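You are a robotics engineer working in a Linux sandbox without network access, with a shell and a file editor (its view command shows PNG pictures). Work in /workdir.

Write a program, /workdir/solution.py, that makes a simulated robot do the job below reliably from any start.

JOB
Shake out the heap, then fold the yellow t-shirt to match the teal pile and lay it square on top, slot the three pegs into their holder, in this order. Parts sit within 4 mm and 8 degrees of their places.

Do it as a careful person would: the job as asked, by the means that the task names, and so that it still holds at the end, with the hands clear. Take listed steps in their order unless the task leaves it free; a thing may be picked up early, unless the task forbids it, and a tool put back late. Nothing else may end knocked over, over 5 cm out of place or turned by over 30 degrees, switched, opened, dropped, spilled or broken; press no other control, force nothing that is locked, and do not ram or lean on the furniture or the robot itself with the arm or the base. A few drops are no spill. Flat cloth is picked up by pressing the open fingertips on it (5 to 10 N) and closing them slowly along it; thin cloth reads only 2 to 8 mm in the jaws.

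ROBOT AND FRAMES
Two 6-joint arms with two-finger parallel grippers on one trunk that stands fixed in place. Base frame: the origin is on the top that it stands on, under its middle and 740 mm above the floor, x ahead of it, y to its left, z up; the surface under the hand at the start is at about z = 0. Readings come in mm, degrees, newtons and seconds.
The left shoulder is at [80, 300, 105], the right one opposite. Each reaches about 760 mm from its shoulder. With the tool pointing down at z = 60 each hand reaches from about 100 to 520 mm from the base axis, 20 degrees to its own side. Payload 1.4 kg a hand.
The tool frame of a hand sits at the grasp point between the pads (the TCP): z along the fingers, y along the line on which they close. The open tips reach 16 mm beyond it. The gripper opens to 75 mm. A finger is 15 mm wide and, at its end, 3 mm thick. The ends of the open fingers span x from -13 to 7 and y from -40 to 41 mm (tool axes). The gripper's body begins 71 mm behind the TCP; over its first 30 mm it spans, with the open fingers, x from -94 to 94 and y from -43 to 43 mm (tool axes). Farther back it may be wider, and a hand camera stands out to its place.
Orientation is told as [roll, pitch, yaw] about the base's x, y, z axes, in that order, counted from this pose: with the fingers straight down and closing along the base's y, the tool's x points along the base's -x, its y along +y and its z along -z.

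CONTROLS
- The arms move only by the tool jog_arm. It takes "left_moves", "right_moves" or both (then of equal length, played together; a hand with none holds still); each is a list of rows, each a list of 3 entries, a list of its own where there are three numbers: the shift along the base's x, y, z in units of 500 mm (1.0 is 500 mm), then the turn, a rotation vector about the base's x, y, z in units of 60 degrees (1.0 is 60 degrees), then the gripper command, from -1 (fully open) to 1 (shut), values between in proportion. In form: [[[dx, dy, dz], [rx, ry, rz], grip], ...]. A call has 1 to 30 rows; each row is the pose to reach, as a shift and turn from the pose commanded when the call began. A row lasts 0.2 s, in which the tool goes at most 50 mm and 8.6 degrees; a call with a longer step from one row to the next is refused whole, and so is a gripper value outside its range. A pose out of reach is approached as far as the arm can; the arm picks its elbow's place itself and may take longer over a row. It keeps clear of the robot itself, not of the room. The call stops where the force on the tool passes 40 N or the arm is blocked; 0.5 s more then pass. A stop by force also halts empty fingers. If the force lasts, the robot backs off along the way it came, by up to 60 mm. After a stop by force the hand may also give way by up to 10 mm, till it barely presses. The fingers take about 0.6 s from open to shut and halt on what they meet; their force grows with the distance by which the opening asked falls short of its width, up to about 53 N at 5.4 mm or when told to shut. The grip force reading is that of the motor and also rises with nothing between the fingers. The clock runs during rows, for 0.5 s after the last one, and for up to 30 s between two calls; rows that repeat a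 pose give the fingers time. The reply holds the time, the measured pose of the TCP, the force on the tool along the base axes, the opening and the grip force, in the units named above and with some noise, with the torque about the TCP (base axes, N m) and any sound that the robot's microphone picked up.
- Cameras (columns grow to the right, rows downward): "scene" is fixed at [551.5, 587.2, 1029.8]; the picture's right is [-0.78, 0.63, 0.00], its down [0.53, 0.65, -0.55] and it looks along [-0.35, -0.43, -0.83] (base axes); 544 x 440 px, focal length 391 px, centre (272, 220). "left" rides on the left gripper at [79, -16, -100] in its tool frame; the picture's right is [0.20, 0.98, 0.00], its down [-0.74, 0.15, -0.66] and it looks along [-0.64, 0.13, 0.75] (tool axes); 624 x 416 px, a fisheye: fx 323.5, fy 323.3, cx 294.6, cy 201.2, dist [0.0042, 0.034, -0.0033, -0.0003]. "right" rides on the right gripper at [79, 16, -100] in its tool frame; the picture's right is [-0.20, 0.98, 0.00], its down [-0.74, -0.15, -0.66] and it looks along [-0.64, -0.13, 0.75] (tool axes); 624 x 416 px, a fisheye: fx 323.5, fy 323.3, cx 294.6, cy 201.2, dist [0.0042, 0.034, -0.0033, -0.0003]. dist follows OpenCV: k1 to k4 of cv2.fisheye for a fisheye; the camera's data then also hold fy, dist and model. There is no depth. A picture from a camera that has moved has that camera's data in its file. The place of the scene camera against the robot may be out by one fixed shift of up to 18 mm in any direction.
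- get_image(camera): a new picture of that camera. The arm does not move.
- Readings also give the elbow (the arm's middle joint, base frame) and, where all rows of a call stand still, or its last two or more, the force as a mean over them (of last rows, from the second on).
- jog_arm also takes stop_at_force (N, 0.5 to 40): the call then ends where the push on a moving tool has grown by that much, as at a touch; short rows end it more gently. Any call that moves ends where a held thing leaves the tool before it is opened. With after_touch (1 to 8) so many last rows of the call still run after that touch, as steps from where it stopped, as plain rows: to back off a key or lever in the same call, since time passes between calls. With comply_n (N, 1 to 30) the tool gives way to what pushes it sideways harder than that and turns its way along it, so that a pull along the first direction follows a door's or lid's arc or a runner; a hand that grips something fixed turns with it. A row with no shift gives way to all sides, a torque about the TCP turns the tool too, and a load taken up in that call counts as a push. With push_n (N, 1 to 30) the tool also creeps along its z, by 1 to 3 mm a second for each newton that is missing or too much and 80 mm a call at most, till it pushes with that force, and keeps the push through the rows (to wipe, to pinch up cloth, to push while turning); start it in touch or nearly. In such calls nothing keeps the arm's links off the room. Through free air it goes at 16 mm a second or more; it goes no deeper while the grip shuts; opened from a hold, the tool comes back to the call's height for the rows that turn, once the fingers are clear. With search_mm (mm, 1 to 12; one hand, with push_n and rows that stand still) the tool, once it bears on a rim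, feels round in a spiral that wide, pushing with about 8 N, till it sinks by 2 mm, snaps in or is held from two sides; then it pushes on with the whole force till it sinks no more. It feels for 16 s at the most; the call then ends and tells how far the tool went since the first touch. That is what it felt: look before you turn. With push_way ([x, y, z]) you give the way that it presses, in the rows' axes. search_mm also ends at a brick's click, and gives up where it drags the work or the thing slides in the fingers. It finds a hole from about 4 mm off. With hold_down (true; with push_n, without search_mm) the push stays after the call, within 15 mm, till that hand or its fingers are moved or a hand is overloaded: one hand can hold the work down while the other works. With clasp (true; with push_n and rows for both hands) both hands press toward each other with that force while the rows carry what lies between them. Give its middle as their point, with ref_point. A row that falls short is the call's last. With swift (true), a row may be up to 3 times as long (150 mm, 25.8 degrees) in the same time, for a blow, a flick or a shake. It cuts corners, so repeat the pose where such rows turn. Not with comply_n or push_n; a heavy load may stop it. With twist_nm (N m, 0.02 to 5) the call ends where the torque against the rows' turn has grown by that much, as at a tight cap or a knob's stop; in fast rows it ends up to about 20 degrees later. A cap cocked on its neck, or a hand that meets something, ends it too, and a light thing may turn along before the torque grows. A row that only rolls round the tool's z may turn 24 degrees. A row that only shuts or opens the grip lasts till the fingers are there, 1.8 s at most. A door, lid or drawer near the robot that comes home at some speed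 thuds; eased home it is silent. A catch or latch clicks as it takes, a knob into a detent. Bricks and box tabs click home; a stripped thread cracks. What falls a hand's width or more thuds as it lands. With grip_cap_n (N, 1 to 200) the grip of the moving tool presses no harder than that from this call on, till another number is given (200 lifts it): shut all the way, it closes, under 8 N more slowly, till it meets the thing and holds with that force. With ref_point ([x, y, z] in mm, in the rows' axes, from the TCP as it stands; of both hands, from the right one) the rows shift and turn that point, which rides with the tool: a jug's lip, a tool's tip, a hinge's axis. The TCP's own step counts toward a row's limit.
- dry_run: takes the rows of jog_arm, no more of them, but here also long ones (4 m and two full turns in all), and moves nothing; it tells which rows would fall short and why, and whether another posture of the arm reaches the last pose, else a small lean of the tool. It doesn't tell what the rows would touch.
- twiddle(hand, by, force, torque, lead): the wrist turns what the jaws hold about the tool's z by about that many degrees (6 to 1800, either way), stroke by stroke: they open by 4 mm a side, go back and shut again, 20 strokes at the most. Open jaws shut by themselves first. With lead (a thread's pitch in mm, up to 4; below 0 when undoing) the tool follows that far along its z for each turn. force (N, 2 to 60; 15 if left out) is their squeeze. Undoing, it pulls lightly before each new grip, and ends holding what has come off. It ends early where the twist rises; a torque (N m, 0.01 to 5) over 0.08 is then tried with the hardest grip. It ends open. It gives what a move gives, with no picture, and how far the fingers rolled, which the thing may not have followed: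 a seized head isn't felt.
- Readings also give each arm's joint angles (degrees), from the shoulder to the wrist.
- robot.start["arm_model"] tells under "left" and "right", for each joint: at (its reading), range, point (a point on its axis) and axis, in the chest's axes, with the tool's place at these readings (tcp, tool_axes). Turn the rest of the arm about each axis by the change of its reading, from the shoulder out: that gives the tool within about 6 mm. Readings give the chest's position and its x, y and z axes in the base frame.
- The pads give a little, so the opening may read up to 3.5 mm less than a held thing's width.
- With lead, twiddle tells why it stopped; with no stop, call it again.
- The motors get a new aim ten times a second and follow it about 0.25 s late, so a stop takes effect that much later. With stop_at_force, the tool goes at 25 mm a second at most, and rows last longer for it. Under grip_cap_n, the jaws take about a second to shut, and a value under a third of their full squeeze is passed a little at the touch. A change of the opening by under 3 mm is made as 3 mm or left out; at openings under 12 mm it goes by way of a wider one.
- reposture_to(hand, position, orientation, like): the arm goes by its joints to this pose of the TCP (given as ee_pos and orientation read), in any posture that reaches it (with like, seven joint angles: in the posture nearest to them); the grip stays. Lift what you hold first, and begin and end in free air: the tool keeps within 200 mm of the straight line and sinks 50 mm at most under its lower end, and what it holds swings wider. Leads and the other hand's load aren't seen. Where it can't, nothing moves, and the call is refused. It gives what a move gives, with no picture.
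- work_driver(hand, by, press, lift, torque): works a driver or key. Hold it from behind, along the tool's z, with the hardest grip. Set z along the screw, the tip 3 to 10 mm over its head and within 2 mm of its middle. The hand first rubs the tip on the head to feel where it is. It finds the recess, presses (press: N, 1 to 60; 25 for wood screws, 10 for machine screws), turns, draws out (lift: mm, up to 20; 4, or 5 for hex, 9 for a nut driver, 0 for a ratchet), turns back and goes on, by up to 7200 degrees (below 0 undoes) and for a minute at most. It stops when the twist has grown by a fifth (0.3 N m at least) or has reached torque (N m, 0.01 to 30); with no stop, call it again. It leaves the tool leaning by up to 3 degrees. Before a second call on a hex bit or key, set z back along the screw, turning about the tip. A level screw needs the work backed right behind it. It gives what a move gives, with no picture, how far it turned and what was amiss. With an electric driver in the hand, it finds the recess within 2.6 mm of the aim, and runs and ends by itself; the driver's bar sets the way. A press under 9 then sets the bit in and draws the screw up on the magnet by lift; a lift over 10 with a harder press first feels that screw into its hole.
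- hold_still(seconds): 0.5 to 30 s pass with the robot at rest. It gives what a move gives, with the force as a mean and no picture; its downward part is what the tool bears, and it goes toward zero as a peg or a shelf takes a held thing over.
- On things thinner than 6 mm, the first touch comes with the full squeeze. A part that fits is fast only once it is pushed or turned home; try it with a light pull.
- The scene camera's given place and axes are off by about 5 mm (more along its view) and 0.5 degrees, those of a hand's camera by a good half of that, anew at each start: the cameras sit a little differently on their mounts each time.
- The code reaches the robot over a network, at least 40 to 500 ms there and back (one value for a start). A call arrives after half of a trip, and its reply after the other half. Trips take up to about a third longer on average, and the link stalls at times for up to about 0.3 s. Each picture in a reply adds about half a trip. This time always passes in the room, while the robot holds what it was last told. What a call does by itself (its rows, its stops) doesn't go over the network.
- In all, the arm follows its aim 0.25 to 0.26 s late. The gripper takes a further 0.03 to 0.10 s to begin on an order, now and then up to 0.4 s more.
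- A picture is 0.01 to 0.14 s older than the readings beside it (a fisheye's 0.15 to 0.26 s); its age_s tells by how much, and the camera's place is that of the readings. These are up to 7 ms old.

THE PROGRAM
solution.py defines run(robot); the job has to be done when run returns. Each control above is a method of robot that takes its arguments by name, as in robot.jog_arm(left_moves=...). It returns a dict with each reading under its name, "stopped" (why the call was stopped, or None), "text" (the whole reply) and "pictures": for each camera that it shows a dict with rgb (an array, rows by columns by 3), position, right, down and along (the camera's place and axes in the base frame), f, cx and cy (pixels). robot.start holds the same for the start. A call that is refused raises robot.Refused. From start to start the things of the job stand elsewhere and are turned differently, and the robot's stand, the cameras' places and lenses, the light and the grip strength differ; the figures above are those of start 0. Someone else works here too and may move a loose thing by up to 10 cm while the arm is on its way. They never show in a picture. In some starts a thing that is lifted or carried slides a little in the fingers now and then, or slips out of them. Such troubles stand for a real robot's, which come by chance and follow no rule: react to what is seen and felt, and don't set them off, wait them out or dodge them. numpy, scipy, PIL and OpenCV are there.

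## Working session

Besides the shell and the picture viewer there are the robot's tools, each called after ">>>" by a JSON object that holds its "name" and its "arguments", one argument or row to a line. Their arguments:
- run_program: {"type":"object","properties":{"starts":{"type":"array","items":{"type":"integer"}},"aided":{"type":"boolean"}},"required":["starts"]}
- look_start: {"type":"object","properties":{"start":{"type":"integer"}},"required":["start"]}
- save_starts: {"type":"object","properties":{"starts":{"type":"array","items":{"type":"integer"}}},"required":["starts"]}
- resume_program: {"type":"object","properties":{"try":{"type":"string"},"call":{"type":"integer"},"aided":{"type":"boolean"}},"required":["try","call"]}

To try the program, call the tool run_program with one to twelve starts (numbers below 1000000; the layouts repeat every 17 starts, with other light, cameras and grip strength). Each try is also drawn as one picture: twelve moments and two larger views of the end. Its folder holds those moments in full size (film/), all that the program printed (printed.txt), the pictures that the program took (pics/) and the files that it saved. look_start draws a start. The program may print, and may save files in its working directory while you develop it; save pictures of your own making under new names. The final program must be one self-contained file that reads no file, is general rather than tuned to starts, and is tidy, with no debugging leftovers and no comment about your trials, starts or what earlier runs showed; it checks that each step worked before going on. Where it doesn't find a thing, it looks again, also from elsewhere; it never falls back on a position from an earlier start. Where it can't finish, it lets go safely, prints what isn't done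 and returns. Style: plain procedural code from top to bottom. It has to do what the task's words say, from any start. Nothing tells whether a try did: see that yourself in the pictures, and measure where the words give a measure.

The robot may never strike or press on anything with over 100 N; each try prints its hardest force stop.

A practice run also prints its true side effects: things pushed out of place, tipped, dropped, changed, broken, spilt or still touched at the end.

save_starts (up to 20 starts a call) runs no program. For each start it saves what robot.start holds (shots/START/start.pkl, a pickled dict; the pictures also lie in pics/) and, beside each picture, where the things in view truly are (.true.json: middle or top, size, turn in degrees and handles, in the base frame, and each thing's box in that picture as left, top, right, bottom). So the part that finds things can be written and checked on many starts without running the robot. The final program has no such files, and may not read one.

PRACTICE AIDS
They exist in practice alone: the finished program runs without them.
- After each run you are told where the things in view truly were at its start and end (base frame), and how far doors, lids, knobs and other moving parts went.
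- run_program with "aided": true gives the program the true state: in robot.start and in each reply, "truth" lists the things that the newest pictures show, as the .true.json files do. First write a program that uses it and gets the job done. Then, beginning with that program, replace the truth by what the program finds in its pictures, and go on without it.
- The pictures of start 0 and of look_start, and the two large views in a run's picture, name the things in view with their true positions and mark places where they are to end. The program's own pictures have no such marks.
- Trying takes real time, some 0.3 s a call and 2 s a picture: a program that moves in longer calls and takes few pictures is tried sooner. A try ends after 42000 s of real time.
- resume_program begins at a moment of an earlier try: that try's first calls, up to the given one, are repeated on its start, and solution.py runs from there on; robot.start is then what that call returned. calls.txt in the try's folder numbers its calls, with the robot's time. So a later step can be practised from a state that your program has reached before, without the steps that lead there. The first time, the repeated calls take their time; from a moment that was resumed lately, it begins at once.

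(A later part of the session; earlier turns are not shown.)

```bash
cd /workdir; cat src/c_cloth.py; cat src/z_dbg.py; cat src/job28.py
```

```text
# ---------------------------------------------------------------- holding cloth

HOVER = 55  # how far the hand stands back to look at what it is to pinch


def held(hand):
    return state["opening"][hand] == 0 and reading(hand, "grip_width") > 0.3


def spot(outline, p, inward, depth, camera=None, floor=0):
    """A place to pinch, `depth` mm in from the point p on the edge of the cloth that covers `outline`.

    `camera` is the side on which the hand's camera is to be, if it matters; `floor` is the height of what
    the cloth lies on.
    """
    return {"outline": outline, "seen": p, "inward": unit(inward), "depth": depth, "camera": camera, "floor": floor}


def edge_spot(outline, corner, side, end, back, depth, slant=0, camera=None):
    """On the edge that faces `side`, `back` mm from its corner with the edge that faces `end`;
    the pinch goes in by `slant` degrees askew, toward the diagonal."""
    return spot(outline, corner - end * back, -heading(slant) @ [side, end], depth, camera)


def pinch_axes(spots, slope, before=None):
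    """Tool axes for closing across each edge, with the inner fingertip raised by `slope` degrees."""
    options = []
    for turns in product((0, 180), repeat=len(spots)):
        wishes = {}
        for (h, s), extra in zip(spots.items(), turns):
            R = tool(angle(s["inward"]) + 90 + extra, s["inward"] * slope)
            if s["camera"] is None or R[:2, 0] @ s["camera"] > 0:
                wishes[h] = np.array([at(s["p"] - R[:2, 2] * HOVER / 2, HOVER), at(s["p"] - s["inward"] * 4, 8),
                                      at(s["p"] + s["inward"] * s["depth"], 3)]) + UP * s["floor"], R
        if len(wishes) == len(spots):
            options.append(plan(wishes, SAME_SLOPE, before=before))
    axes, cost = min(options, key=lambda o: o[1])
    trace({h: (at(s['p'], 3), axes[h]) for h, s in spots.items()}, None, cost)  #dbg
    return axes


def jaws(s, R):
    """The line from the outer to the inner fingertip for a pinch at this spot."""
    across = R[:, 1] * np.sign(R[:2, 1] @ s["inward"])
    return across * min(75, (s["depth"] + 14) / np.hypot(*across[:2]))


def sag(R):
    """How much lower than their middle the fingertips' corners are as the tool pitches."""
    return 10 * abs(R[2, 0])


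def over(spots, axes, height, back=0):
    """Poses with the lower fingertip this high over each spot."""
    poses = {}
    for h, s in spots.items():
        R, line = axes[h], jaws(s, axes[h])
        middle = s["p"] + s["inward"] * s["depth"] - line[:2] / 2 - R[:2, 2] * back
        poses[h] = at(middle, s["floor"] + height + abs(line[2]) / 2 + sag(R)), R
    return poses


def correct(hand, s, thick):
    """Find a spot in its hand's picture: first the outline around it, then the very edge."""
    picture, heights = look(hand), (s["floor"] + thick / 2,)
    shift, agreed = offset(picture, hand, yellow, heights, s["outline"], s["seen"], s["p"] - s["seen"])
    log('  refine', hand, s['seen'].round(), 'guess', (s['p'] - s['seen']).round(), 'shift', shift.round(), 'agreed', round(float(agreed), 2))  #dbg
    if agreed < 0.65:
        raise Setback("the cloth is not where it was seen")
    places = grid(s["seen"] + shift, (12, 6), 1, s["inward"])
    rows = yellow(top_view(picture, places, heights[0]), 1).mean(1) > 0.4
    if rows.any() and in_view(picture, hand, places[:rows.argmax() + 1], heights[0]).mean() > 0.7:
        s["seen"] = s["seen"] + s["inward"] * (rows.argmax() - 12)
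        log('    snap', rows.argmax() - 12)  #dbg
    s["p"], s["camera"] = s["seen"] + shift, pose(hand)[1][:2, 0]


def aim(spots, thick, slope, above):
    """Bring the open hands over the spots and correct these by the hands' cameras; gives the tool axes."""
    axes = pinch_axes(spots, slope)
    for _ in range(3):
        state["opening"].update({h: np.linalg.norm(jaws(s, axes[h])) for h, s in spots.items()})
        fly(over(spots, axes, HOVER, HOVER / 2), above)
        before = {h: s["p"] for h, s in spots.items()}
        for h, s in spots.items():
            correct(h, s, thick)
        moved = max(np.linalg.norm(s["p"] - before[h]) for h, s in spots.items())
        if moved > 5:
            axes = pinch_axes(spots, slope, {h: (at(s["p"], s["floor"]), axes[h]) for h, s in spots.items()})
        if moved < 30:
            break
    return axes


def pinch(spots, thick, slope, above, wait):
    """Set one fingertip inside each edge and sweep the edge against it with the other."""
    axes = aim(spots, thick, slope, above)
    go(over(spots, axes, thick + 16), over(spots, axes, 2), step=24)
    rows = {}
    for h, s in spots.items():
        (p, R), line = pose(h), jaws(s, axes[h])
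        closing = line * [1, 1, -np.sign(line[2])] / 2
        rows[h] = [(p + closing * (1 - share), R, state["opening"][h] * share)
                   for share in (*[1] * wait, 0.8, 0.6, 0.4, 0.2, 0, 0)]
    play(rows, push_n=7, push_way=[0, 0, -1])
    if V['pics']: [look(h) for h in spots]  #dbg
    state["grip"].update({h: dict(s, pose=pose(h)) for h, s in spots.items()})


def take(spots, thick=6, slope=6, above=110, least=0.8):
    """Pinch the cloth at these spots, deeper where a hand gets less than `least` mm of it."""
    spots = {h: dict(s, p=s["seen"]) for h, s in spots.items()}
    for attempt in range(3):
        pinch(spots, thick, slope, above, 4 + 3 * attempt)
        spots = {h: dict(s, depth=s["depth"] + 7) for h, s in spots.items()
                 if not (least if attempt < 2 else 0.3) < reading(h, "grip_width") < 14}
        if not spots:
            return
        log('MISS', list(spots))  #dbg
        let_go({h: -s["inward"] * 20 for h, s in spots.items()})
    raise Setback("the fingers do not get hold of the cloth")


def carry(stations, care=ALONG_EDGE, floor=0, **options):
    """Move with cloth in the hands and check that it is still there."""
    route = planned(stations, care, floor)
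    for _ in range(2):
        stopped = go(*route, **options)
        if not all(held(h) for h in route[0]):
            raise Setback("the cloth slipped from the fingers")
        if not stopped:
            return
        away = [sum(np.linalg.norm(p - pose(h)[0]) for h, (p, _) in station.items()) for station in route]
        route = route[np.argmin(away):]
    raise Setback("the arm was stopped: " + stopped)


def let_go(sweeps, gap=16):
    """Open the hands and brush the pinched edges flat, each along its sweep."""
    if V['pics']: [look(h) for h in sweeps]  #dbg
    raised = {h: (pose(h)[0] + UP * abs(pose(h)[1][2, 1]) * gap / 2, pose(h)[1]) for h in sweeps}
    route = planned([{h: (p + at(sweeps[h] * share, rise), R) for h, (p, R) in raised.items()}
                     for share, rise in ((1, 4), (1.3, 60))], 1)
    state["opening"].update({h: reading(h, "grip_width") + gap for h in sweeps})
    go(raised, *route, step=28, wait=3)


def draw_out(hand):
    """Lift the cloth that one hand holds, shake it loose and draw it out across the free table."""
    def over_table(share, z):
        return {hand: (np.array([330, 75 + SIDE[hand] * 220 * share, z]), tool(0))}

    park(hands=[OTHER[hand]])
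    go(*planned([{hand: (at(pose(hand)[0], 430), pose(hand)[1])}, over_table(0, 450)], 0.3))
    p, R = pose(hand)
    play({hand: [(p - UP * drop, R, 0) for drop in (0, 70, 0, 70, 0)]}, swift=True)
    go(*planned([over_table(*place) for place in ((-0.9, 430), (-0.5, 250), (0.4, 80), (1, 20))], 0.3))
    let_go({hand: np.array([0, SIDE[hand] * 20])}, 30)


def put_down():
    """Let go with both hands; cloth that is in the air is laid on the table first."""
    lifting = [h for h in HANDS if held(h) and pose(h)[0][2] > 45][-1:]
    others = [h for h in HANDS if h not in lifting and state["opening"][h] < 30]
    if others:
        let_go({h: np.zeros(2) for h in others}, 30)
    for hand in lifting:
        draw_out(hand)


def span():
    return np.linalg.norm(pose("left")[0] - pose("right")[0])


def midpoint():
    return (pose("left")[0] + pose("right")[0])[:2] / 2


def facing():
    """The heading at right angles to the line between the hands."""
    return angle(-left_of(pose("left")[0] - pose("right")[0]))


def tension():
    across = unit(pose("left")[0] - pose("right")[0])
    return (np.array(reading("right", "wrist_force")) - reading("left", "wrist_force")) @ across / 2


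def follow(hand, rotation, lean=(0, 0)):
    """Tool axes that keep the fingertips' edge along the pinched cloth, turned by `rotation` since the pinch,
    and lean as near to the given way as that allows."""
    grip = state["grip"][hand]
    edge = at(left_of(grip["inward"]), 0)
    return axes_from(rotation @ edge * np.sign(edge @ grip["pose"][1][:, 0]), tool(0, lean)[:, 2])


def leaning(hand):
    z = pose(hand)[1][:, 2]
    return unit(z[:2]) * np.degrees(np.arccos(-z[2]))


def pair(centre, z, yaw):
    """Both hands as far apart as they pinched, about a centre, and turned with the cloth to face `yaw`."""
    left, right = [state["grip"][h]["pose"][0] for h in HANDS]
    line, half = at(left_of(heading(yaw)), 0), np.linalg.norm(left - right) / 2 + 2
    swing = turn(UP, angle(line) - angle(left - right))
    return {h: (at(centre, z) + SIDE[h] * half * line, follow(h, swing)) for h in HANDS}


def fold(goals, out, rise, lean, brush, sweep=180):
    """Turn the held cloth over, like a page, and let go of it at each hand's goal; `out` points from the fold
    toward the hands. These roll with the cloth and end with their tips leaning toward it by `lean` degrees."""
    hinge = at(left_of(out), 0)
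    inward = {h: (turn(hinge, 180) @ at(state["grip"][h]["inward"], 0))[:2] for h in goals}
    stations = [{} for _ in range(10)]
    for h, goal in goals.items():
        start = pose(h)[0]
        height = rise * np.linalg.norm(goal - start) / 2 + V['lift']
        log('  fold', h, 'start', start.round(), 'goal', goal.round())  #dbg
        for station, t in zip(stations, np.linspace(0.1, 1, 10)):
            share = (1 - np.cos(np.pi * t)) / 2 * V['round'] + t * (1 - V['round'])
            station[h] = (start + (goal - start) * share + UP * height * np.sin(np.pi * t),
                          follow(h, turn(hinge, -sweep * t), leaning(h) * (1 - t) + inward[h] * lean * t))
    carry(stations, step=V['fstep'])
    let_go({h: -brush * inward[h] for h in goals})


import time, pickle, inspect
V = {}
def log(*a):
    with open('log.txt', 'a') as f: print(*a, file=f)
def where():
    names = [f.function for f in inspect.stack(0)[2:]]
    names = names[:names.index('run')] if 'run' in names else names
    names = [n for n in names if n not in ('g', 'play', 'follow', 'look', 'job', '<dictcomp>', '<listcomp>')]
    return '.'.join(names[::-1][:3]) or 'job'
def note(rows):
    r = state['readings']; state['n'] += 1
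    extra = [l for l in r['text'].split('\n') if not l.startswith(('time_s', 'left_', 'right_', 'chest', 'stop')) and 'allow a turn' not in l]
    log('#%d' % state['n'], where(), 't', r['time_s'], 'wall %.0f' % (time.time() - state['t0']), r['stopped'] or '', extra or '')
    for h in rows:
        log('   ', h, pose(h)[0].round(1), 'err', (pose(h)[0] - rows[h][-1][0]).round(), r[h + '_orientation'], 'F', r[h + '_wrist_force'], 'w', r[h + '_grip_width'])
def keep(c, r, p):
    state['n'] += 1; tag = where()
    state['log'].append((tag, c, dict({k: v for k, v in state['readings'].items() if k not in ('pictures', 'text')}, n=state['n'], truth=r.get('truth'), errors=dict(state['errors']), raw={k: v for k, v in r['pictures'][c].items() if k != 'rgb'}), p))
    cv2.imwrite('v%03d_%s_%s.jpg' % (state['n'], tag, c), np.asarray(p['rgb'])[:, :, ::-1], [1, 90])
    if 'truth' in r and V.get('pegs'):
        log('  TRUTH #%d' % state['n'], *[(t['name'][:5], t['centre'], t['yaw'], t['tilt']) for t in r['truth'] if 'red' in t['name'] or 'holder' in t['name'] or 'laundry' in t['name'] and c == 'scene'])
    if 'truth' in r and c == 'scene':
        state['truth'] = r['truth']
        for t in r['truth']:
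            if 'yellow' in t['name']: log('  TRUTH #%d' % state['n'], {k: np.round(v, 2).tolist() for k, v in t.items() if k not in ('name', 'box')})
            elif 'teal' in t['name'] and t['centre'][2] > 30: log('  TRUTH pile', t['centre'], t['yaw'])
def dump():
    L = [(t, c, r, dict(p, rgb=cv2.imencode('.png', np.asarray(p['rgb']))[1])) for t, c, r, p in state['log']]
    pickle.dump(L, open('log.pkl', 'wb'))
def begin(robot):
    state.update(robot=robot, readings=robot.start, opening={h: 75 for h in HANDS}, grip={}, t0=time.time(), n=0, log=[], truth=robot.start.get('truth'))
    state.update(shaken=False, errors={name: usual for name, (usual, _) in ERRORS.items()}); state['mount'] = {h: camera_mount(h) for h in HANDS}
def truth(name): return [t for t in state['truth'] if name in t['name']]
def which(robot):
    k = robot.start['pictures']['scene']['position']
    return min(IDS, key=lambda i: np.linalg.norm(np.subtract(IDS[i], k)))
def trace(st, wishes, cost):
    if not V.get('trace'): return
    q = {h: joints(h, *st[h]) for h in st}
    log('    plan', where(), '%.2f' % cost, *['%s p%s q%s x%s z%s s%.0f ex%.0f' % (h[0], st[h][0].round().astype(int), q[h].round().astype(int), st[h][1][:, 0].round(1), st[h][1][:, 2].round(1), strain(h, q[h][None], balls(OTHER[h], q[OTHER[h]]) if len(q) > 1 else None, 0)[0], np.degrees(np.arccos(np.clip(st[h][1][:, 0] @ wishes[h][1][:, 0], -1, 1))) if wishes else 0) for h in st])
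def show(P): return '%s %s' % (P[0].round(1), Rot.from_matrix(P[1]).as_euler('xyz', degrees=True).round(1))
def job():
    state['pile'] = see_pile(())[0]
    choose_lane(state['pile'])
    try:
        hem, along = shake_out()
        calibrate(hem, along)
        points, along = fold_sides(hem, along, V['width'])
        points, packet = fold_in_half(points, along); V['pics'] = V['pics2']
        see_stack(*stack(points, packet))
    except Setback as e:
        log('STOPPED', e); print('STOPPED', e); look('scene'); put_down(); park()
def run(robot):
    begin(robot); V.update(VAR[which(robot)]); log(V)
    try: job()
    except Setback as e: log('STOPPED', e); print('STOPPED', e); park(); look('scene')
    finally: dump()
DEF = dict(trace=0, pics=0, pics2=1, pegs=0, tries=7, hemx=152, udepth=22,
    views=((30, 110, 190, -70), (30, -110, 210, 70), (380, 110, 190, 70), (380, -110, 190, -70), (200, 0, 330, 0), (60, 0, 230, 0)),
    width=176, taper=4, slack=0, roll_in=(7, 4), rise=.75, lift=10, round=1, fstep=34, trail=40, brush=22, serr=70,
    over=0, cslant=35, cback=14, cdepth=27, cslope=12, cleast=2, crise=.65, cend=24, clean=20, csweep=180, cbrush=28, ctaut=0, centre=.8,
    pcam=(-1, 0), pitch0=20, pleft=(34, 30, 0), pright=(34, 30, 0), pslope=(35, 25), proll=(0, 0), pleast=4, pout=(0, 0), pside=0, ptaut=2, pclear=-10, pdrag=-20, psag=4, plean=25, pcarry=30, plift=100, ptilt=1,
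    ppath=((.82, .88, 80), (.52, .63, 60), (.22, .32, 30), (.05, .14, 8)), pend=17, pstep=26, pbrush=36, pgap=18)
VAR = {i: dict(DEF) for i in IDS}
for i, d in {
    1: dict(),
    4: dict(pslope=(15, 15), plean=15),
    8: dict(pleft=(26, 32, 12), pright=(26, 32, 12), pdrag=-5),
    13: dict(pslope=(25, 15), plean=15, pclear=0),
    15: dict(over=-6, pdrag=-35),
    16: dict(proll=(.2, .2), pdrag=-10, pclear=-5, ptaut=6),
    2: dict(pdrag=-30, pclear=-20),
    7: dict(pitch0=0, over=-6),
    9: dict(taper=0, pleft=(42, 35, 0), pright=(42, 35, 0), pslope=(35, 35), plean=35),
    12: dict(pleft=(28, 26, 0), pright=(28, 26, 0), taper=0),
    14: dict(pdrag=0, over=-6, pbrush=26),
    21: dict(over=6, pleft=(40, 30, 0), pright=(40, 30, 0), pgap=26),
}.items(): VAR[i].update(d)
```

```bash
cd /workdir; cat src/d_shirt.py
```

```text
# ---------------------------------------------------------------- shaking out

FULL_LENGTH = 405  # a shirt that measures less from its hem has its top fallen over
SLEEVES = 242  # how far the spread sleeves end from the shirt's middle


def choose_lane(pile):
    """The shirt is laid out straight ahead, or askew by as much as keeps its sleeve off the things on the right."""
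    picture = look_down("right", np.array([440, pile[1] + 90, 0]), 300)
    found = [points for colour in (green, red) for points in patches(picture, colour, (490, -300), (60, 250), 2, (10,))
             if len(points) > 120]
    state["skew"] = np.clip((np.concatenate(found + [[[0, -400]]])[:, 1].max() + 275) / 7.4, 0, 13)
    log('  skew', state['skew'], [f[:, 1].max() for f in found if len(f)])  #dbg


def lane(distance):
    """The point of the shirt's middle line that lies this far from the hem."""
    return np.array([V['hemx'], 1.5 * state["skew"]]) + distance * heading(state["skew"])


def reach(hand, p):
    return np.linalg.norm(p - BASE[hand])


def see_heap(centre):
    """The heap's footprint as the left hand sees it from above."""
    for height in (340, 400):
        picture = look_down("left", at(centre, 0), height)
        points = footprint(picture, yellow, centre, 320, 1.5, (1, 6))
        if len(points) < 2000:
            raise Setback("the shirt is not where it was seen")
        centre = box_of(points)[0]
        u, v = project(picture, np.column_stack([points, np.ones(len(points))]))
        if v.min() > 6:
            break
    return points


def take_heap(points, corner_first):
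    """Pinch the heap at the two points of its outline that lie farthest apart, or else at the corner nearest to
    the robot and the point farthest from that. What is out of reach is dragged nearer first."""
    for _ in range(4):
        if np.linalg.norm(np.subtract(*farthest_pair(points))) < 320 or not state["shaken"]:
            points = see_heap(box_of(points)[0])
        ends = farthest_pair(points)
        if corner_first:
            corner = tip_of(points, -AHEAD)
            ends = corner, max(ends, key=lambda p: np.linalg.norm(p - corner))
        ends = dict(zip(HANDS, sorted(ends, key=lambda p: -p[1])))
        spots = {h: spot(points, p, ends[OTHER[h]] - p, 27, -AHEAD) for h, p in ends.items()}
        far = max(HANDS, key=lambda h: reach(h, ends[h]))
        if reach(far, ends[far]) < 585:
            return take(spots, above=160)
        hand = min(HANDS, key=lambda h: reach(h, ends[far]))
        take({hand: spots[far]}, above=160)
        (p, R), toward = pose(hand), unit(BASE[far] - ends[far])
        goal = p[:2] + toward * (reach(far, ends[far]) - 545)
        carry([{hand: (at(q, z), R)} for q, z in ((p, 22), (goal, 22), (goal, 12))])
        let_go({hand: -spots[far]["inward"] * 22})
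        points = see_shirt()
    raise Setback("the shirt is out of reach")


def shake_and_lay():
    """Hang the shirt between the hands, pull it taut, shake it and draw it flat onto the table."""
    def hands(x, z):
        return {h: (np.array([x, 8 * state["skew"] + SIDE[h] * half, z]), tool(0)) for h in HANDS}

    care = (0.2, 1, 0.2)
    half = max(span() / 2, 125)
    carry([shifted(HANDS, UP * 130), hands(380, 430)], care)
    excess = 0
    while half < 240:
        before, step = span() / 2, min(35 if half < 180 else 25, 249 - half)
        half = before + step
        carry([hands(380, 430)], care)
        excess += max(0, half - span() / 2)
        half = span() / 2
        log('span', span(), 'tension', tension(), 'excess', excess)  #dbg
        if half - before < step * 0.6 or tension() > 7:
            break
    half -= min(excess, 25) + 3
    jerk = np.array([60, 0, -40])
    play({h: [(p + jerk * k, R, 0) for k in (0, 1, 0, 1, 0)]
          for h, (p, R) in planned([hands(380, 430)], care)[-1].items()}, swift=True)
    carry([hands(222, 360)], care, rest=1)
    end = 548 if half > 215 else 505
    carry([hands(x, z) for x, z in ((247, 330), (318, 251), (end - 114, 134), (end - 28, 45), (end, 16))], care)
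    let_go({h: np.array([6.0, SIDE[h] * 22]) for h in HANDS}, 24)


def hem_corner(points, hem, along, side):
    near = nearby(points, hem + side * 150 + along * 10, 50)
    return corner_of(np.vstack([near, hem + side * 130 + along * 30]), side, -along)


def find_hem(points, expected):
    """Middle of the hem, direction toward the collar, and how well the outline of the lower body fits there;
    a direction near the expected one counts for more."""
    s, t = np.mgrid[-28:124:4, -188:192:4]
    depth = np.minimum(s, 160 - abs(t))
    weight = np.where(depth > 8, 0.2 + (depth < 36), 0) - 1.0 * (depth < -8)
    weight *= 1 + 3 * np.exp(-np.hypot(s, 160 - abs(t)) / 40)
    centre, found = points.mean(0), []
    for along in map(heading, range(0, 360, 4)):
        fits = cv2.matchTemplate(np.float32(raster(points, centre, 340, 4, along)), np.float32(weight), cv2.TM_CCORR)
        row, column = np.unravel_index(fits.argmax(), fits.shape)
        hem = centre + along * (4 * row + 28 - 340) + left_of(along) * (4 * column + 188 - 340)
        found.append((fits.max() / weight[weight > 0].sum() + 0.05 * (along @ expected > 0.94), hem, along))
    fit, hem, along = max(found, key=lambda f: f[0])
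    left, right = [hem_corner(points, hem, along, side * left_of(along)) for side in (1, -1)]
    log('  hem', ((left + right) / 2).round(), angle(along).round(), angle(-left_of(left - right)).round(1), 'fit', round(float(fit), 2), 'width', np.linalg.norm(left - right).round(), 'length', ((points - hem) @ along).max().round())  #dbg
    return (left + right) / 2, -left_of(unit(left - right)), fit


def middle_line(points, hem, along):
    """Hem and direction of a shirt that lies open, by its two sides, and whether it lies flat."""
    s, t = (points - hem) @ along, (points - hem) @ left_of(along)
    levels = np.arange(30, 200, 20)
    sides = np.array([np.percentile(np.append(t[abs(s - level) < 6], 0), [0.5, 99.5]) for level in levels])
    slope, aside = np.polyfit(levels, sides.mean(1), 1)
    hem, along = hem + left_of(along) * aside, unit(along + left_of(along) * slope)
    s, t = (points - hem) @ along, (points - hem) @ left_of(along)
    filled = 4 * ((abs(t) < 120) & (s > 200) & (s < 380)).sum() / (240 * 180)
    width = np.percentile(np.ptp(sides, axis=1), 30)
    log('  line', hem.round(), angle(along).round(1), 'width', width.round(), 'length', s.max().round(), 'filled', filled.round(2))  #dbg
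    return hem, along, s.max() > 412 and filled > 0.97 and width > 292


def front_is_up(hem, along, length):
    """The front collar shows at the top of a shirt whose front is up, or on the flap that has fallen over
    the back of one that does not lie at full length."""
    centre, full = hem + along * (length - 85), length > FULL_LENGTH
    picture = look_down("left", at(centre, 0), 260)
    score = neckline(picture, "left", centre, (50 if full else 65, 50), along if full else -along, 8)[0]
    log('  neckline', round(float(score), 2), 'full', full)  #dbg
    return (score > 1.1) == full


def take_hem(points, hem, along, yaw, camera, slants=(0, 0)):
    """Pinch the hem at its corners, with the pair of hands facing `yaw`."""
    side = left_of(along) * np.sign(along @ heading(yaw))
    take({h: edge_spot(points, hem_corner(points, hem, along, SIDE[h] * side), -along, SIDE[h] * side,
                       23 - slant / 2, 25, slant, camera) for h, slant in zip(HANDS, slants)})


def hoist(goal, yaw):
    """Stations that lift the shirt from the table to hang over a goal."""
    return [pair(midpoint() + (goal - midpoint()) * share, z, facing() + (yaw - facing()) * turned)
            for share, turned, z in ((0.03, 0, 120), (0.2, 0.2, 260), (0.5, 0.6, 390), (1, 1, 425))]


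def lay_in_lane(points, hem, along, yaw):
    """Hang the shirt by its hem and draw it flat onto the table, hem toward the robot."""
    skew = state["skew"]
    take_hem(points, hem, along, yaw, None if abs(yaw) < 45 else -AHEAD)
    carry(hoist(lane(435), skew), rest=2)
    path = ((435, 370), (352, 300), (228, 195), (112, 90), (46, 32), (21, 10))
    carry([pair(lane(s), z, skew) for s, z in path], step=40)
    let_go({h: -26 * heading(skew - SIDE[h] * 11) for h in HANDS})


def lay_crosswise(points, hem, along, yaw):
    """Lay the shirt with its hem along the middle, where either hand reaches either corner."""
    take_hem(points, hem, along, yaw, heading(yaw + 90), (0, 20))
    path = ((380, 130, 410, 35), (360, 220, 340, 60), (325, 200, 230, 80), (310, 110, 90, 90), (310, 45, 12, 90))
    carry(hoist(np.array([380, 60]), 10) + [pair((x, y), z, turned) for x, y, z, turned in path])
    let_go({h: np.array([-5 * SIDE[h], -26]) for h in HANDS})


def shake_out():
    """Shake the shirt and lay it by its hem until it lies flat in the lane with its back up."""
    expected, front_up, shakes, lays = np.zeros(2), None, 0, 0
    for _ in range(V['tries']):
        points = see_shirt()
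        hem, along, fit = find_hem(points, expected)
        corners = [hem + side * 135 * left_of(along) for side in (1, -1)]
        yaws = [yaw for yaw, taken in ((angle(along), corners), (angle(-along), corners[::-1]))
                if abs(yaw) < 112 and all(135 < reach(h, p) < 590 for h, p in zip(HANDS, taken))]
        lies_open = fit > 0.95 and state["shaken"]
        try:
            if lies_open:
                hem, along, flat = middle_line(points, hem, along)
                length = ((points - hem) @ along).max()
                if length > FULL_LENGTH or front_up is None:
                    front_up = front_is_up(hem, along, length)
                in_lane = np.linalg.norm(hem - lane(0)) < 80 and along @ heading(state["skew"]) > 0.975
                if in_lane and not front_up and (flat or (lays >= 2 and length > FULL_LENGTH)):
                    return hem, along
            right_way = [yaw for yaw in yaws if (along @ heading(yaw) < 0) == front_up]
            if not lies_open or not yaws:
                take_heap(points, shakes % 2 == 1)
                shakes, expected, front_up, lays = shakes + 1, AHEAD, None, 0
                shake_and_lay()
                state["shaken"] = True
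            elif right_way or abs(yaws[0]) > 45:
                lay_in_lane(points, hem, along, (right_way + yaws)[0])
                expected, front_up, lays = heading(state["skew"]), not right_way, lays + bool(right_way)
            else:
                lay_crosswise(points, hem, along, yaws[0])
                expected, front_up = left_of(AHEAD), True
        except Setback as setback:
            print("Trying again, as", setback)
            log('SETBACK', setback)  #dbg
            put_down()
            front_up = None
    raise Setback("the shirt does not come to lie flat")


# ---------------------------------------------------------------- folding

def mirrored(hand, line, out, z):
    """Where the cloth in a hand comes to lie when it is folded about the line through a point."""
    p = pose(hand)[0][:2]
    return at(p - 2 * out * ((p - line) @ out), z)


def fold_side(points, hem, along, hand, widths):
    """Fold the side and sleeve that lie toward this hand onto the shirt's back, `widths` from its middle
    at the chest and at the hem. The other hand takes the hem's corner first and leans out of the way."""
    out, other, s = SIDE[hand] * left_of(along), OTHER[hand], (points - hem) @ along
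    cuff = tip_of(points[(s > 265) & (s < 385)], out)
    park()
    take({other: edge_spot(points, hem_corner(points, hem, along, out), out, -along, 30, 22, 0, -AHEAD)})
    carry([{other: (pose(other)[0] + UP * 8, follow(other, np.eye(3), out * 35))}])
    take({hand: spot(points, cuff, -out, 22, -AHEAD)}, 10)
    slack = V['slack'] * max(0, SLEEVES - (cuff - hem) @ out)
    log('  cuff', ((cuff - hem) @ along).round(), ((cuff - hem) @ out).round())  #dbg
    goals = {hand: mirrored(hand, hem + out * (widths[0] - slack / 2), out, 17),
             other: mirrored(other, hem + out * widths[1], out, 15)}
    fold(goals, out, V['rise'], V['trail'], V['brush'])


def edges(points, hem, along, hand):
    """How far the side toward this hand lies from the shirt's middle, at the chest and at the hem."""
    s, t = (points - hem) @ along, SIDE[hand] * (points - hem) @ left_of(along)
    found = np.array([np.percentile(np.append(t[abs(s - level) < 35], 0), 99.5) for level in (325, 45)])
    log('  edges', hand, [round(np.percentile(np.append(t[abs(s - level) < 15], 0), 99.5)) for level in (20, 60, 130, 200, 270, 330, 385)])  #dbg
    return found


def fold_sides(hem, along, width):
    """Fold the shirt to a strip of this width that tapers toward the hem, so that the shoulders will cover that."""
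    points = see_shirt()
    hem, along, _ = middle_line(points, *find_hem(points, along)[:2])
    widths = np.array([width, width - V['taper']]) / 2
    for hand, roll in zip(HANDS, V['roll_in']):
        fold_side(points, hem, along, hand, widths + roll)
        points = sharpened(see_shirt(14), yellow, 8)
        if abs(edges(points, hem, along, hand) - widths).max() > V['serr']:
            raise Setback("a side of the shirt did not fold over as it should")
    edges(points, hem, along, 'left')  #dbg
    return points, along


def fold_in_half(points, along):
    """Lay the shoulders on the hem."""
    left, s = left_of(along), points @ along
    corners = {h: corner_of(points[s > s.max() - 90], SIDE[h] * left, along) for h in HANDS}
    take({h: edge_spot(points, corners[h], SIDE[h] * left, along, V['cback'], V['cdepth'], V['cslant'], -AHEAD)
          for h in HANDS}, 12, V['cslope'], least=V['cleast'])
    line = along * (np.mean(list(corners.values()), 0) @ along + np.percentile(s, 1) - V['over']) / 2
    sides = np.percentile(points[s < s.min() + 100] @ left, [1, 99])
    aside = V['centre'] * (sides.mean() - midpoint() @ left)
    log('  half', 'aside', aside.round(), 'span', span().round(), 'length', np.ptp(s).round(), 'line', (line @ along - s.min()).round())  #dbg
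    goals = {h: mirrored(h, line, along, V['cend']) + at(left * (aside + SIDE[h] * V['ctaut']), 0) for h in HANDS}
    fold(goals, along, V['crise'], V['clean'], V['cbrush'], V['csweep'])
    points = sharpened(see_shirt(30), yellow, 16, (-70, 70))
    box = box_of(points, along)
    log('  packet', box[0].round(), angle(box[1]).round(1), box[2].round(), box[3].round(), 'fill', (4 * len(points) / box[2] / box[3]).round(2))  #dbg
    return points, box


# ---------------------------------------------------------------- the pile

PILE_TOP = 50
LONGEST, SHORTEST = 782, 166  # how far from their axes the arms reach with the shirt hanging from them


def see_pile(rolls=(-70, 70)):
    """Middle, axis, length and width of the teal pile."""
    for radius in (200, 300):
        park((300, -400), radius)
        points = footprint(look("scene"), teal, (300, -400), 330, 2, (12, PILE_TOP))
        if len(points) > 6000:
            log('  pile scene', *[np.round(v, 2) for v in box_of(points)])  #dbg
            box = box_of(sharpened(points, teal, PILE_TOP - 12, rolls))
            log('  pile hand', box[0].round(), angle(box[1]).round(1), box[2].round(), box[3].round())  #dbg
            return box
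    raise Setback("the teal pile is not in sight")


def within_reach(places, hang):
    """The nearest places for both hands, as far apart as before, that the arms can take. Where the left arm
    is too short, the right hand rises, which swings the hanging end over to where it was wanted."""
    x, y = (places["right"] - at(BASE["right"], 0))[:2]
    shift = np.array([max(0, np.sqrt(max(0, SHORTEST ** 2 - y ** 2)) - x), 0, 0])
    x, y, z = places["left"] + shift - at(BASE["left"], 105)
    longest = 20 + np.sqrt((LONGEST - 20) ** 2 - z ** 2)
    shift[1] = max(0, -y - np.sqrt(longest ** 2 - x ** 2))
    across = places["right"] - places["left"]
    swing = turn(np.cross(across, UP), V['ptilt'] * np.degrees(shift[1] / hang))
    return {"left": places["left"] + shift, "right": places["left"] + shift + swing @ across}


def out_of_the_way(hand):
    fly({hand: (np.array([330, SIDE[hand] * 150, 150]), tool(0, (12, 0)))}, 150)


def stack(points, packet):
    """Lift the folded shirt by its open end, which keeps all folds shut, and draw it onto the pile, fold first.

    The left hand holds it from the side, so that it reaches the pile, and rolls with it.
    """
    middle, along, length, _ = packet
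    left, end = left_of(along), points[(points - middle) @ along < 80 - length / 2]
    centre, axis = see_pile()[:2]
    take({"left": edge_spot(points, corner_of(end, left, -along), left, -along, *V['pleft'], np.array(V['pcam']))}, 26, V['pslope'][0], least=V['pleast'])
    take({"right": edge_spot(points, corner_of(end, -left, -along), -left, -along, *V['pright'], -AHEAD)}, 26, V['pslope'][1], least=V['pleast'])
    starts = {h: pose(h)[0][:2] for h in HANDS}
    ends = {h: centre + axis * ((p - middle) @ along + V['pout'][h == 'right']) + left_of(axis) * ((p - middle) @ left + SIDE[h] * V['ptaut'] + V['pside'])
            for h, p in starts.items()}
    hang = length / 2 - (midpoint() - middle) @ along
    log('  stack', {h: (starts[h].round(), ends[h].round(), reading(h, 'grip_width')) for h in HANDS}, 'span', span().round(), 'hang', round(hang))  #dbg

    def station(share, shift, z, roll, lean=75):
        """A share of the way to the pile, with the held end tipped up by so many degrees."""
        places = within_reach({h: at(starts[h] + (ends[h] - starts[h]) * share + shift,
                                     z + V['psag'] * (h == "left") * share) for h in HANDS}, hang)
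        swing = turn(UP, share * (angle(axis) - angle(along)))
        leans = {"left": -left * lean, "right": state["grip"]["right"]["inward"] * V['plean']}
        return {h: (places[h], follow(h, swing @ turn(at(left, 0), V['pitch0'] + roll * V['proll'][h == "right"]), leans[h])) for h in HANDS}

    lift, start, high = V['plift'], axis * (hang + V['pdrag']), PILE_TOP + hang + 20 + V['pclear']
    carry([station(0, along * 8, 50, 15, 40), station(0, along * lift * .4, hang * 0.6, 55, 45), station(0, along * lift, hang + 10, 85, 50),
           station(0.15, along * lift * 1.2, high, 90, 55), station(0.7, start * .8, high, 90),
           station(1, start, high, 90)], step=V['pcarry'], rest=2)
    look('scene'); look('right')  #dbg
    lay = [station(1, start * back, PILE_TOP + z * (hang + V['pclear']), roll) for back, z, roll in V['ppath']]
    carry([station(1, start, PILE_TOP + hang + V['pclear'], 90)] + lay + [station(1, 0, PILE_TOP + V['pend'], 0)], floor=PILE_TOP - 25, step=V['pstep'])
    look('scene')  #dbg
    let_go({"left": -unit(pose("left")[1][:2, 2]) * V['pbrush']}, V['pgap'])
    let_go({"right": -state["grip"]["right"]["inward"] * V['pbrush']}, V['pgap'])
    out_of_the_way("left")
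    return centre, axis


def see_stack(centre, axis):
    park(centre, 200)
    points = footprint(look("scene"), yellow, centre, 300, 2, (PILE_TOP + 8, PILE_TOP + 20))
    points = sharpened(points, yellow, PILE_TOP + 14, (-70, 70))
    s, t = (points - centre) @ axis, (points - centre) @ left_of(axis)
    box = box_of(points, axis)
    log('  STACK', 'near/far', s.min().round(), s.max().round(), 'right/left', t.min().round(), t.max().round(), 'turn', (angle(box[1]) - angle(axis)).round(), box[2].round(), box[3].round(), 'fill', (4 * len(points) / box[2] / box[3]).round(2))  #dbg


def undo():
    """Pinch the upper layers in the middle of the shirt, wherever it lies, and let it fall open."""
    park((300, -200), 330)
    scene = look("scene")
    points = footprint(scene, yellow, (350, -100), (300, 720), 2, (10,))
    if len(points) < 2000:
        raise Setback("the yellow shirt is not in sight")
    floor = PILE_TOP * (np.linalg.norm(points.mean(0) - state["pile"]) < 170)
    points = footprint(scene, yellow, (350, -100), (300, 720), 2, (floor + 10,))
    centre = min(points, key=lambda p: np.linalg.norm(p - points.mean(0)))
    hand = min(HANDS, key=lambda h: reach(h, centre))
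    take({hand: spot(points, centre, SIDE[hand] * left_of(AHEAD), V['udepth'], -AHEAD, floor + 10)}, 20, 0, 170)
    draw_out(hand)
```

```bash
cd /workdir; diff old/src_026/d_shirt.py src/d_shirt.py | grep '^<' | cut -c3-; cat src/job26.py
```

```text
        if np.linalg.norm(np.subtract(*farthest_pair(points))) < 320:
        points = sharpened(see_shirt(14), yellow, "right", 8)[0]
def fold_in_half(points, along, length):
    """Lay the shoulders over the hem, so that the shirt becomes this long."""
    end = points[s > s.max() - 90]
    take({h: edge_spot(points, corner_of(end, SIDE[h] * left, along), SIDE[h] * left, along,
                       V['cback'], V['cdepth'], V['cslant'], -AHEAD) for h in HANDS}, 12, V['cslope'], least=V['cleast'])
    line = tip_of(points, along) - along * (length + V['loss'])
    log('  half', 'aside', aside.round(), 'span', span().round(), 'length', np.ptp(s).round())  #dbg
    points, picture = sharpened(see_shirt(30), yellow, "right", 16)
    log('  packet', box[0].round(), angle(box[1]).round(1), box[2].round(), box[3].round(), 'fill', (4 * len(points) / box[2] / box[3]).round(2), 'neck', neckline(picture, 'right', box[0] - box[1] * 45, (35, 40), -box[1], 28))  #dbg
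    if not is_neat(points, picture, box, 16):
        raise Setback("the shirt is not folded neatly")
def is_neat(points, picture, box, z):
    """Whether the folded shirt has about the pile's size, fills its box and shows its collar."""
    middle, along, length, width = box
    collar = neckline(picture, "right", middle - along * 45, (35, 40), -along, z + 12)[0]
    return V['lenient'] or (195 < length < 245 and 160 < width < 212 and 4 * len(points) > 0.85 * length * width and collar > 0.95)


def see_pile():
            box = box_of(sharpened(points, teal, "right", PILE_TOP - 12)[0])
def within_reach(places):
    """The nearest places for both hands, as far apart as before, that the arms can take."""
    return {h: p + shift for h, p in places.items()}
    """Lift the folded shirt by its fold and draw it onto the pile, collar first.
    left, end = left_of(along), points[(points - middle) @ along > length / 2 - 80]
    take({"left": edge_spot(points, corner_of(end, left, along), left, along, *V['pleft'], -AHEAD)}, 26, V['pslope'][0], least=V['pleast'])
    take({"right": edge_spot(points, corner_of(end, -left, along), along, -left, *V['pright'], left)}, 26, V['pslope'][1], least=V['pleast'])
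    ends = {h: centre + axis * ((p - middle) @ along + V['pout'][h == 'right']) + left_of(axis) * ((p - middle) @ left + SIDE[h] * V['ptaut'] + V['pside'][1])
    hang = length / 2 + (midpoint() - middle) @ along
    top, drag = PILE_TOP + hang + V['pclear'], V['pdrag']
    log('  stack', {h: (starts[h].round(), ends[h].round()) for h in HANDS}, 'span', span().round(), 'hang', round(hang))  #dbg
                                     z + V['psag'] * (h == "left") * share) for h in HANDS})
        return {h: (places[h], follow(h, swing @ turn(at(left, 0), -roll * V['proll'][h == "right"]), leans[h])) for h in HANDS}
    lift, start = V['plift'], left_of(axis) * V['pside'][0] - axis * (hang + drag)
    carry([station(0, -along * 5, 50, 15, 40), station(0, -along * lift * .6, hang * 0.6, 55, 45), station(0, -along * lift, hang + 10, 85, 50),
           station(0.1, -along * lift * .6, PILE_TOP + hang + 20, 90, 55), station(0.7, -axis * 60, PILE_TOP + hang + 20, 90),
           station(1, start, PILE_TOP + hang + 20, 90)], step=V['pcarry'], rest=2)
    look('scene')  #dbg
    lay = [station(1, start * back, PILE_TOP + z * hang, roll) for back, z, roll in V['ppath']]
    carry([station(1, start, top, 90)] + lay + [station(1, 0, PILE_TOP + V['pend'], 0)], floor=PILE_TOP - 25, step=V['pstep'])
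    if np.linalg.norm(pose("right")[0][:2] - ends["right"]) > 8:
        carry([{"right": (at(ends["right"], PILE_TOP + V['pend']), pose("right")[1])}], step=15)
    points = footprint(look("scene"), yellow, centre, 300, 2, (PILE_TOP + 12,))
    points, picture = sharpened(points, yellow, "right", PILE_TOP + 14)
    log('  STACK', 'near/far', s.min().round(), s.max().round(), 'right/left', t.min().round(), t.max().round(), 'turn', (angle(box[1]) - angle(axis)).round(), box[2].round(), box[3].round(), 'fill', (4 * len(points) / box[2] / box[3]).round(2), 'neck', neckline(picture, 'right', centre - axis * 45, (35, 40), -axis, PILE_TOP + 26))  #dbg
def job():
    state['pile'] = see_pile()[0]
    choose_lane(state['pile'])
    try:
        hem, along = shake_out()
        calibrate(hem, along); V['pics'] = V['pics2']
        points, along = fold_sides(hem, along, V['width'])
        points, packet = fold_in_half(points, along, V['length'])
        see_stack(*stack(points, packet))
    except Setback as e:
        log('STOPPED', e); print('STOPPED', e); look('scene'); put_down(); park()
    V['pics'] = 0
    if V['undo']:
        undo(); V['tries'] = 2; V['pegs'] = 0
        shake_out()
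    if V['pegs']: slot_pegs()
    park(); look('scene')
def run(robot):
    begin(robot); V.update(VAR[which(robot)]); log(V)
    try: job()
    except Setback as e: log('STOPPED', e); print('STOPPED', e); park(); look('scene')
    finally: dump()
DEF = dict(trace=0, pics=0, pics2=0, pegs=1, tries=8, hemx=152, lenient=1, undo=0, udepth=22,
    views=((30, 110, 190, -70), (30, -110, 210, 70), (380, 110, 190, 70), (380, -110, 190, -70), (200, 0, 330, 0), (60, 0, 230, 0)),
    width=160, taper=16, slack=0, roll_in=(7, 0), rise=.75, lift=10, round=1, fstep=34, trail=40, brush=22, serr=70,
    length=220, cslant=35, cback=14, cdepth=27, cslope=12, cleast=2, crise=.65, cend=24, loss=6, clean=20, csweep=180, cbrush=28, ctaut=0, centre=.5,
    pleft=(32, 24, 0), pright=(26, 30, 0), pslope=(35, 12), proll=(1, 0), pleast=3, pout=(13, 7), pside=(5, 3), ptaut=2, pclear=0, pdrag=8, psag=4, plean=10, pcarry=30, plift=50,
    ppath=((.82, .88, 80), (.52, .63, 60), (.22, .32, 30), (.05, .14, 8)), pend=17, pstep=26, pbrush=36, pgap=18,
    tpush=7, aside=6, roll=18, pitch=4, pitch2=0, cx=1.5, cy=4, ex=0, ey=18, ey2=15, back=4, sstep=3, ipush=4, sunk=4.9, prounds=8)
VAR = {i: dict(DEF) for i in IDS}
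for i, d in {
    1: dict(undo=1),
    4: dict(width=154, taper=12, slack=.5, pitch2=4),
    8: dict(width=168, taper=26, ctaut=-4, pdrag=0, pitch=0, cx=0),
    2: dict(slack=.5, crise=.55, ex=-3),
    3: dict(width=168, slack=1, ctaut=-4, cslant=25, pitch2=4),
    5: dict(width=154, taper=20, crise=.75, cslant=45, cback=10, pdrag=15, pitch=0, cx=0),
    6: dict(slack=1, taper=26, ctaut=3, cbrush=18, pitch2=4, ex=-3),
    7: dict(width=168, slack=.5, ctaut=-8, pdrag=0),
    9: dict(width=154, cslant=25, pdrag=15, crise=.75, pitch=2),
    0: dict(slack=.5),
    12: dict(pitch2=4),
    14: dict(slack=.5, ctaut=-4, pdrag=0, ex=-3),
}.items(): VAR[i].update(d)
```

```bash
cd /workdir; cat solution.py; head -30 runs/028_start4/calls.txt | cut -c1-150
```

```text
import time
def run(robot):
    print(time.strftime('%H:%M:%S'), robot.start['time_s'], list(robot.start), list(robot.start.get('pictures', {})))
1 2.3 s jog_arm
2 2.4 s get_image
3 4.5 s jog_arm
4 5.3 s jog_arm
5 5.4 s get_image
6 7.4 s jog_arm
7 7.5 s get_image
8 9.6 s jog_arm
9 10.4 s jog_arm
10 10.5 s get_image
11 11.8 s jog_arm
12 12.6 s jog_arm
13 12.7 s get_image
14 16.1 s jog_arm
15 16.3 s get_image
16 16.5 s get_image
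17 17.9 s jog_arm
18 18.0 s get_image
19 18.2 s get_image
20 19.5 s jog_arm
21 22.1 s jog_arm
22 25.8 s jog_arm
23 26.9 s jog_arm
24 27.8 s jog_arm
25 28.7 s jog_arm
26 29.6 s jog_arm
27 31.4 s jog_arm
28 33.1 s jog_arm
29 36.6 s jog_arm
30 38.7 s jog_arm
```

>>> {"name": "resume_program", "arguments": {
  "try": "028_start4",
  "call": 24,
  "aided": true
}}

```text
start 4: the program ran to its end; ended at 28 s after 0 calls; force stops 0; side effects: tee is still touched; picture: runs/029_start4/film.png
truly, at the start (base frame, mm): yellow t-shirt middle [347.0, 174.0, 33.0], its own corners (two of the hem, then the upper outer ends) [[412.0, 177.0, 2.0], [357.0, 179.0, 1.0], [319.0, 272.0, 1.0], [404.0, 96.0, 6.0]], the middle of its top edge [265.0, 180.0, 2.0], 20% lying open; peg holder middle [497.0, -395.0, 8.0], turned 90.0 degrees; red peg middle [499.0, -588.0, 17.0], turned 90.0 degrees; red peg middle [499.0, -541.0, 17.0], turned 90.0 degrees; red peg middle [499.0, -494.0, 17.0], turned 90.0 degrees; folded teal t-shirt middle [277.0, -469.0, 39.0], turned 95.0 degrees; folded teal t-shirt middle [276.0, -475.0, 18.0], turned 93.0 degrees; laundry board middle [280.0, -471.0, 4.0], turned 94.0 degrees; checked napkin middle [223.0, -722.0, 25.0], its own corners [[254.0, -725.0, 1.0], [195.0, -649.0, 5.0], [148.0, -725.0, 39.0], [313.0, -754.0, 2.0]], 20% lying open; clothes peg board middle [499.0, -541.0, 4.0], turned 90.0 degrees
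truly, at the end (base frame, mm): yellow t-shirt middle [388.0, 14.0, 307.0], its own corners (two of the hem, then the upper outer ends) [[405.0, -106.0, 113.0], [370.0, 173.0, 149.0], [380.0, 211.0, 449.0], [391.0, -185.0, 406.0]], the middle of its top edge [321.0, 31.0, 291.0], 25% lying open; peg holder middle [497.0, -395.0, 8.0], turned 90.0 degrees; red peg middle [499.0, -588.0, 17.0], turned 90.0 degrees; red peg middle [499.0, -541.0, 17.0], turned 90.0 degrees; red peg middle [499.0, -494.0, 17.0], turned 90.0 degrees
23:08:19 27.8 ['stopped', 'text', 'time_s', 'left_ee_pos', 'left_orientation', 'left_wrist_force', 'left_wrist_torque', 'left_grip_width', 'left_grip_force', 'left_joint angles', 'left_elbow', 'right_ee_pos', 'right_orientation', 'right_wrist_force', 'right_wrist_torque', 'right_grip_width', 'right_grip_force', 'right_joint angles', 'right_elbow', "left joints allow a turn about the tool's z of", "right joints allow a turn about the tool's z of", 'chest position', 'chest axes', 'truth', 'pictures', 'arm_model'] []
```

>>> {"name": "resume_program", "arguments": {
  "try": "028_start1",
  "call": 24,
  "aided": true
}}

```text
start 1: the program ran to its end; ended at 40 s after 0 calls; force stops 0; side effects: tee is still touched; picture: runs/030_start1/film.png
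truly, at the start (base frame, mm): yellow t-shirt middle [347.0, 174.0, 33.0], its own corners (two of the hem, then the upper outer ends) [[412.0, 177.0, 2.0], [357.0, 179.0, 1.0], [319.0, 272.0, 1.0], [404.0, 96.0, 6.0]], the middle of its top edge [265.0, 180.0, 2.0], 20% lying open; peg holder middle [500.0, -392.0, 8.0], turned 86.0 degrees; red peg middle [501.0, -587.0, 17.0], turned 93.0 degrees; red peg middle [498.0, -540.0, 17.0], turned 93.0 degrees; red peg middle [496.0, -493.0, 17.0], turned 93.0 degrees; folded teal t-shirt middle [275.0, -494.0, 39.0], turned 96.0 degrees; folded teal t-shirt middle [274.0, -501.0, 18.0], turned 93.0 degrees; laundry board middle [278.0, -497.0, 4.0], turned 95.0 degrees; checked napkin middle [223.0, -722.0, 25.0], its own corners [[254.0, -725.0, 1.0], [195.0, -649.0, 5.0], [148.0, -725.0, 39.0], [313.0, -754.0, 2.0]], 20% lying open; clothes peg board middle [498.0, -540.0, 4.0], turned 93.0 degrees
truly, at the end (base frame, mm): yellow t-shirt middle [385.0, 6.0, 332.0], its own corners (two of the hem, then the upper outer ends) [[382.0, -129.0, 144.0], [390.0, 155.0, 141.0], [378.0, 240.0, 422.0], [383.0, -207.0, 446.0]], the middle of its top edge [361.0, 6.0, 322.0], 18% lying open; peg holder middle [500.0, -392.0, 8.0], turned 86.0 degrees; red peg middle [501.0, -587.0, 17.0], turned 93.0 degrees; red peg middle [498.0, -540.0, 17.0], turned 93.0 degrees; red peg middle [496.0, -493.0, 17.0], turned 93.0 degrees
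23:15:31 39.8 ['stopped', 'text', 'time_s', 'left_ee_pos', 'left_orientation', 'left_wrist_force', 'left_wrist_torque', 'left_grip_width', 'left_grip_force', 'left_joint angles', 'left_elbow', 'right_ee_pos', 'right_orientation', 'right_wrist_force', 'right_wrist_torque', 'right_grip_width', 'right_grip_force', 'right_joint angles', 'right_elbow', "left joints allow a turn about the tool's z of", "right joints allow a turn about the tool's z of", 'chest position', 'chest axes', 'truth', 'pictures', 'arm_model'] []
```

```bash
cd /workdir; ls -lt runs | head -5; for d in runs/029* runs/030*; do echo $d; cat $d/printed.txt; done
```

```text
total 932
drwxr-xr-x 3 agent agent  4096 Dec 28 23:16 030_start1
drwxr-xr-x 3 agent agent  4096 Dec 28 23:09 029_start4
drwxr-xr-x 4 agent agent 12288 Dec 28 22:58 028_start14
drwxr-xr-x 4 agent agent  4096 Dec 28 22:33 028_start12
runs/029_start4
23:08:19 27.8 ['stopped', 'text', 'time_s', 'left_ee_pos', 'left_orientation', 'left_wrist_force', 'left_wrist_torque', 'left_grip_width', 'left_grip_force', 'left_joint angles', 'left_elbow', 'right_ee_pos', 'right_orientation', 'right_wrist_force', 'right_wrist_torque', 'right_grip_width', 'right_grip_force', 'right_joint angles', 'right_elbow', "left joints allow a turn about the tool's z of", "right joints allow a turn about the tool's z of", 'chest position', 'chest axes', 'truth', 'pictures', 'arm_model'] []
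runs/030_start1
23:15:31 39.8 ['stopped', 'text', 'time_s', 'left_ee_pos', 'left_orientation', 'left_wrist_force', 'left_wrist_torque', 'left_grip_width', 'left_grip_force', 'left_joint angles', 'left_elbow', 'right_ee_pos', 'right_orientation', 'right_wrist_force', 'right_wrist_torque', 'right_grip_width', 'right_grip_force', 'right_joint angles', 'right_elbow', "left joints allow a turn about the tool's z of", "right joints allow a turn about the tool's z of", 'chest position', 'chest axes', 'truth', 'pictures', 'arm_model'] []
```

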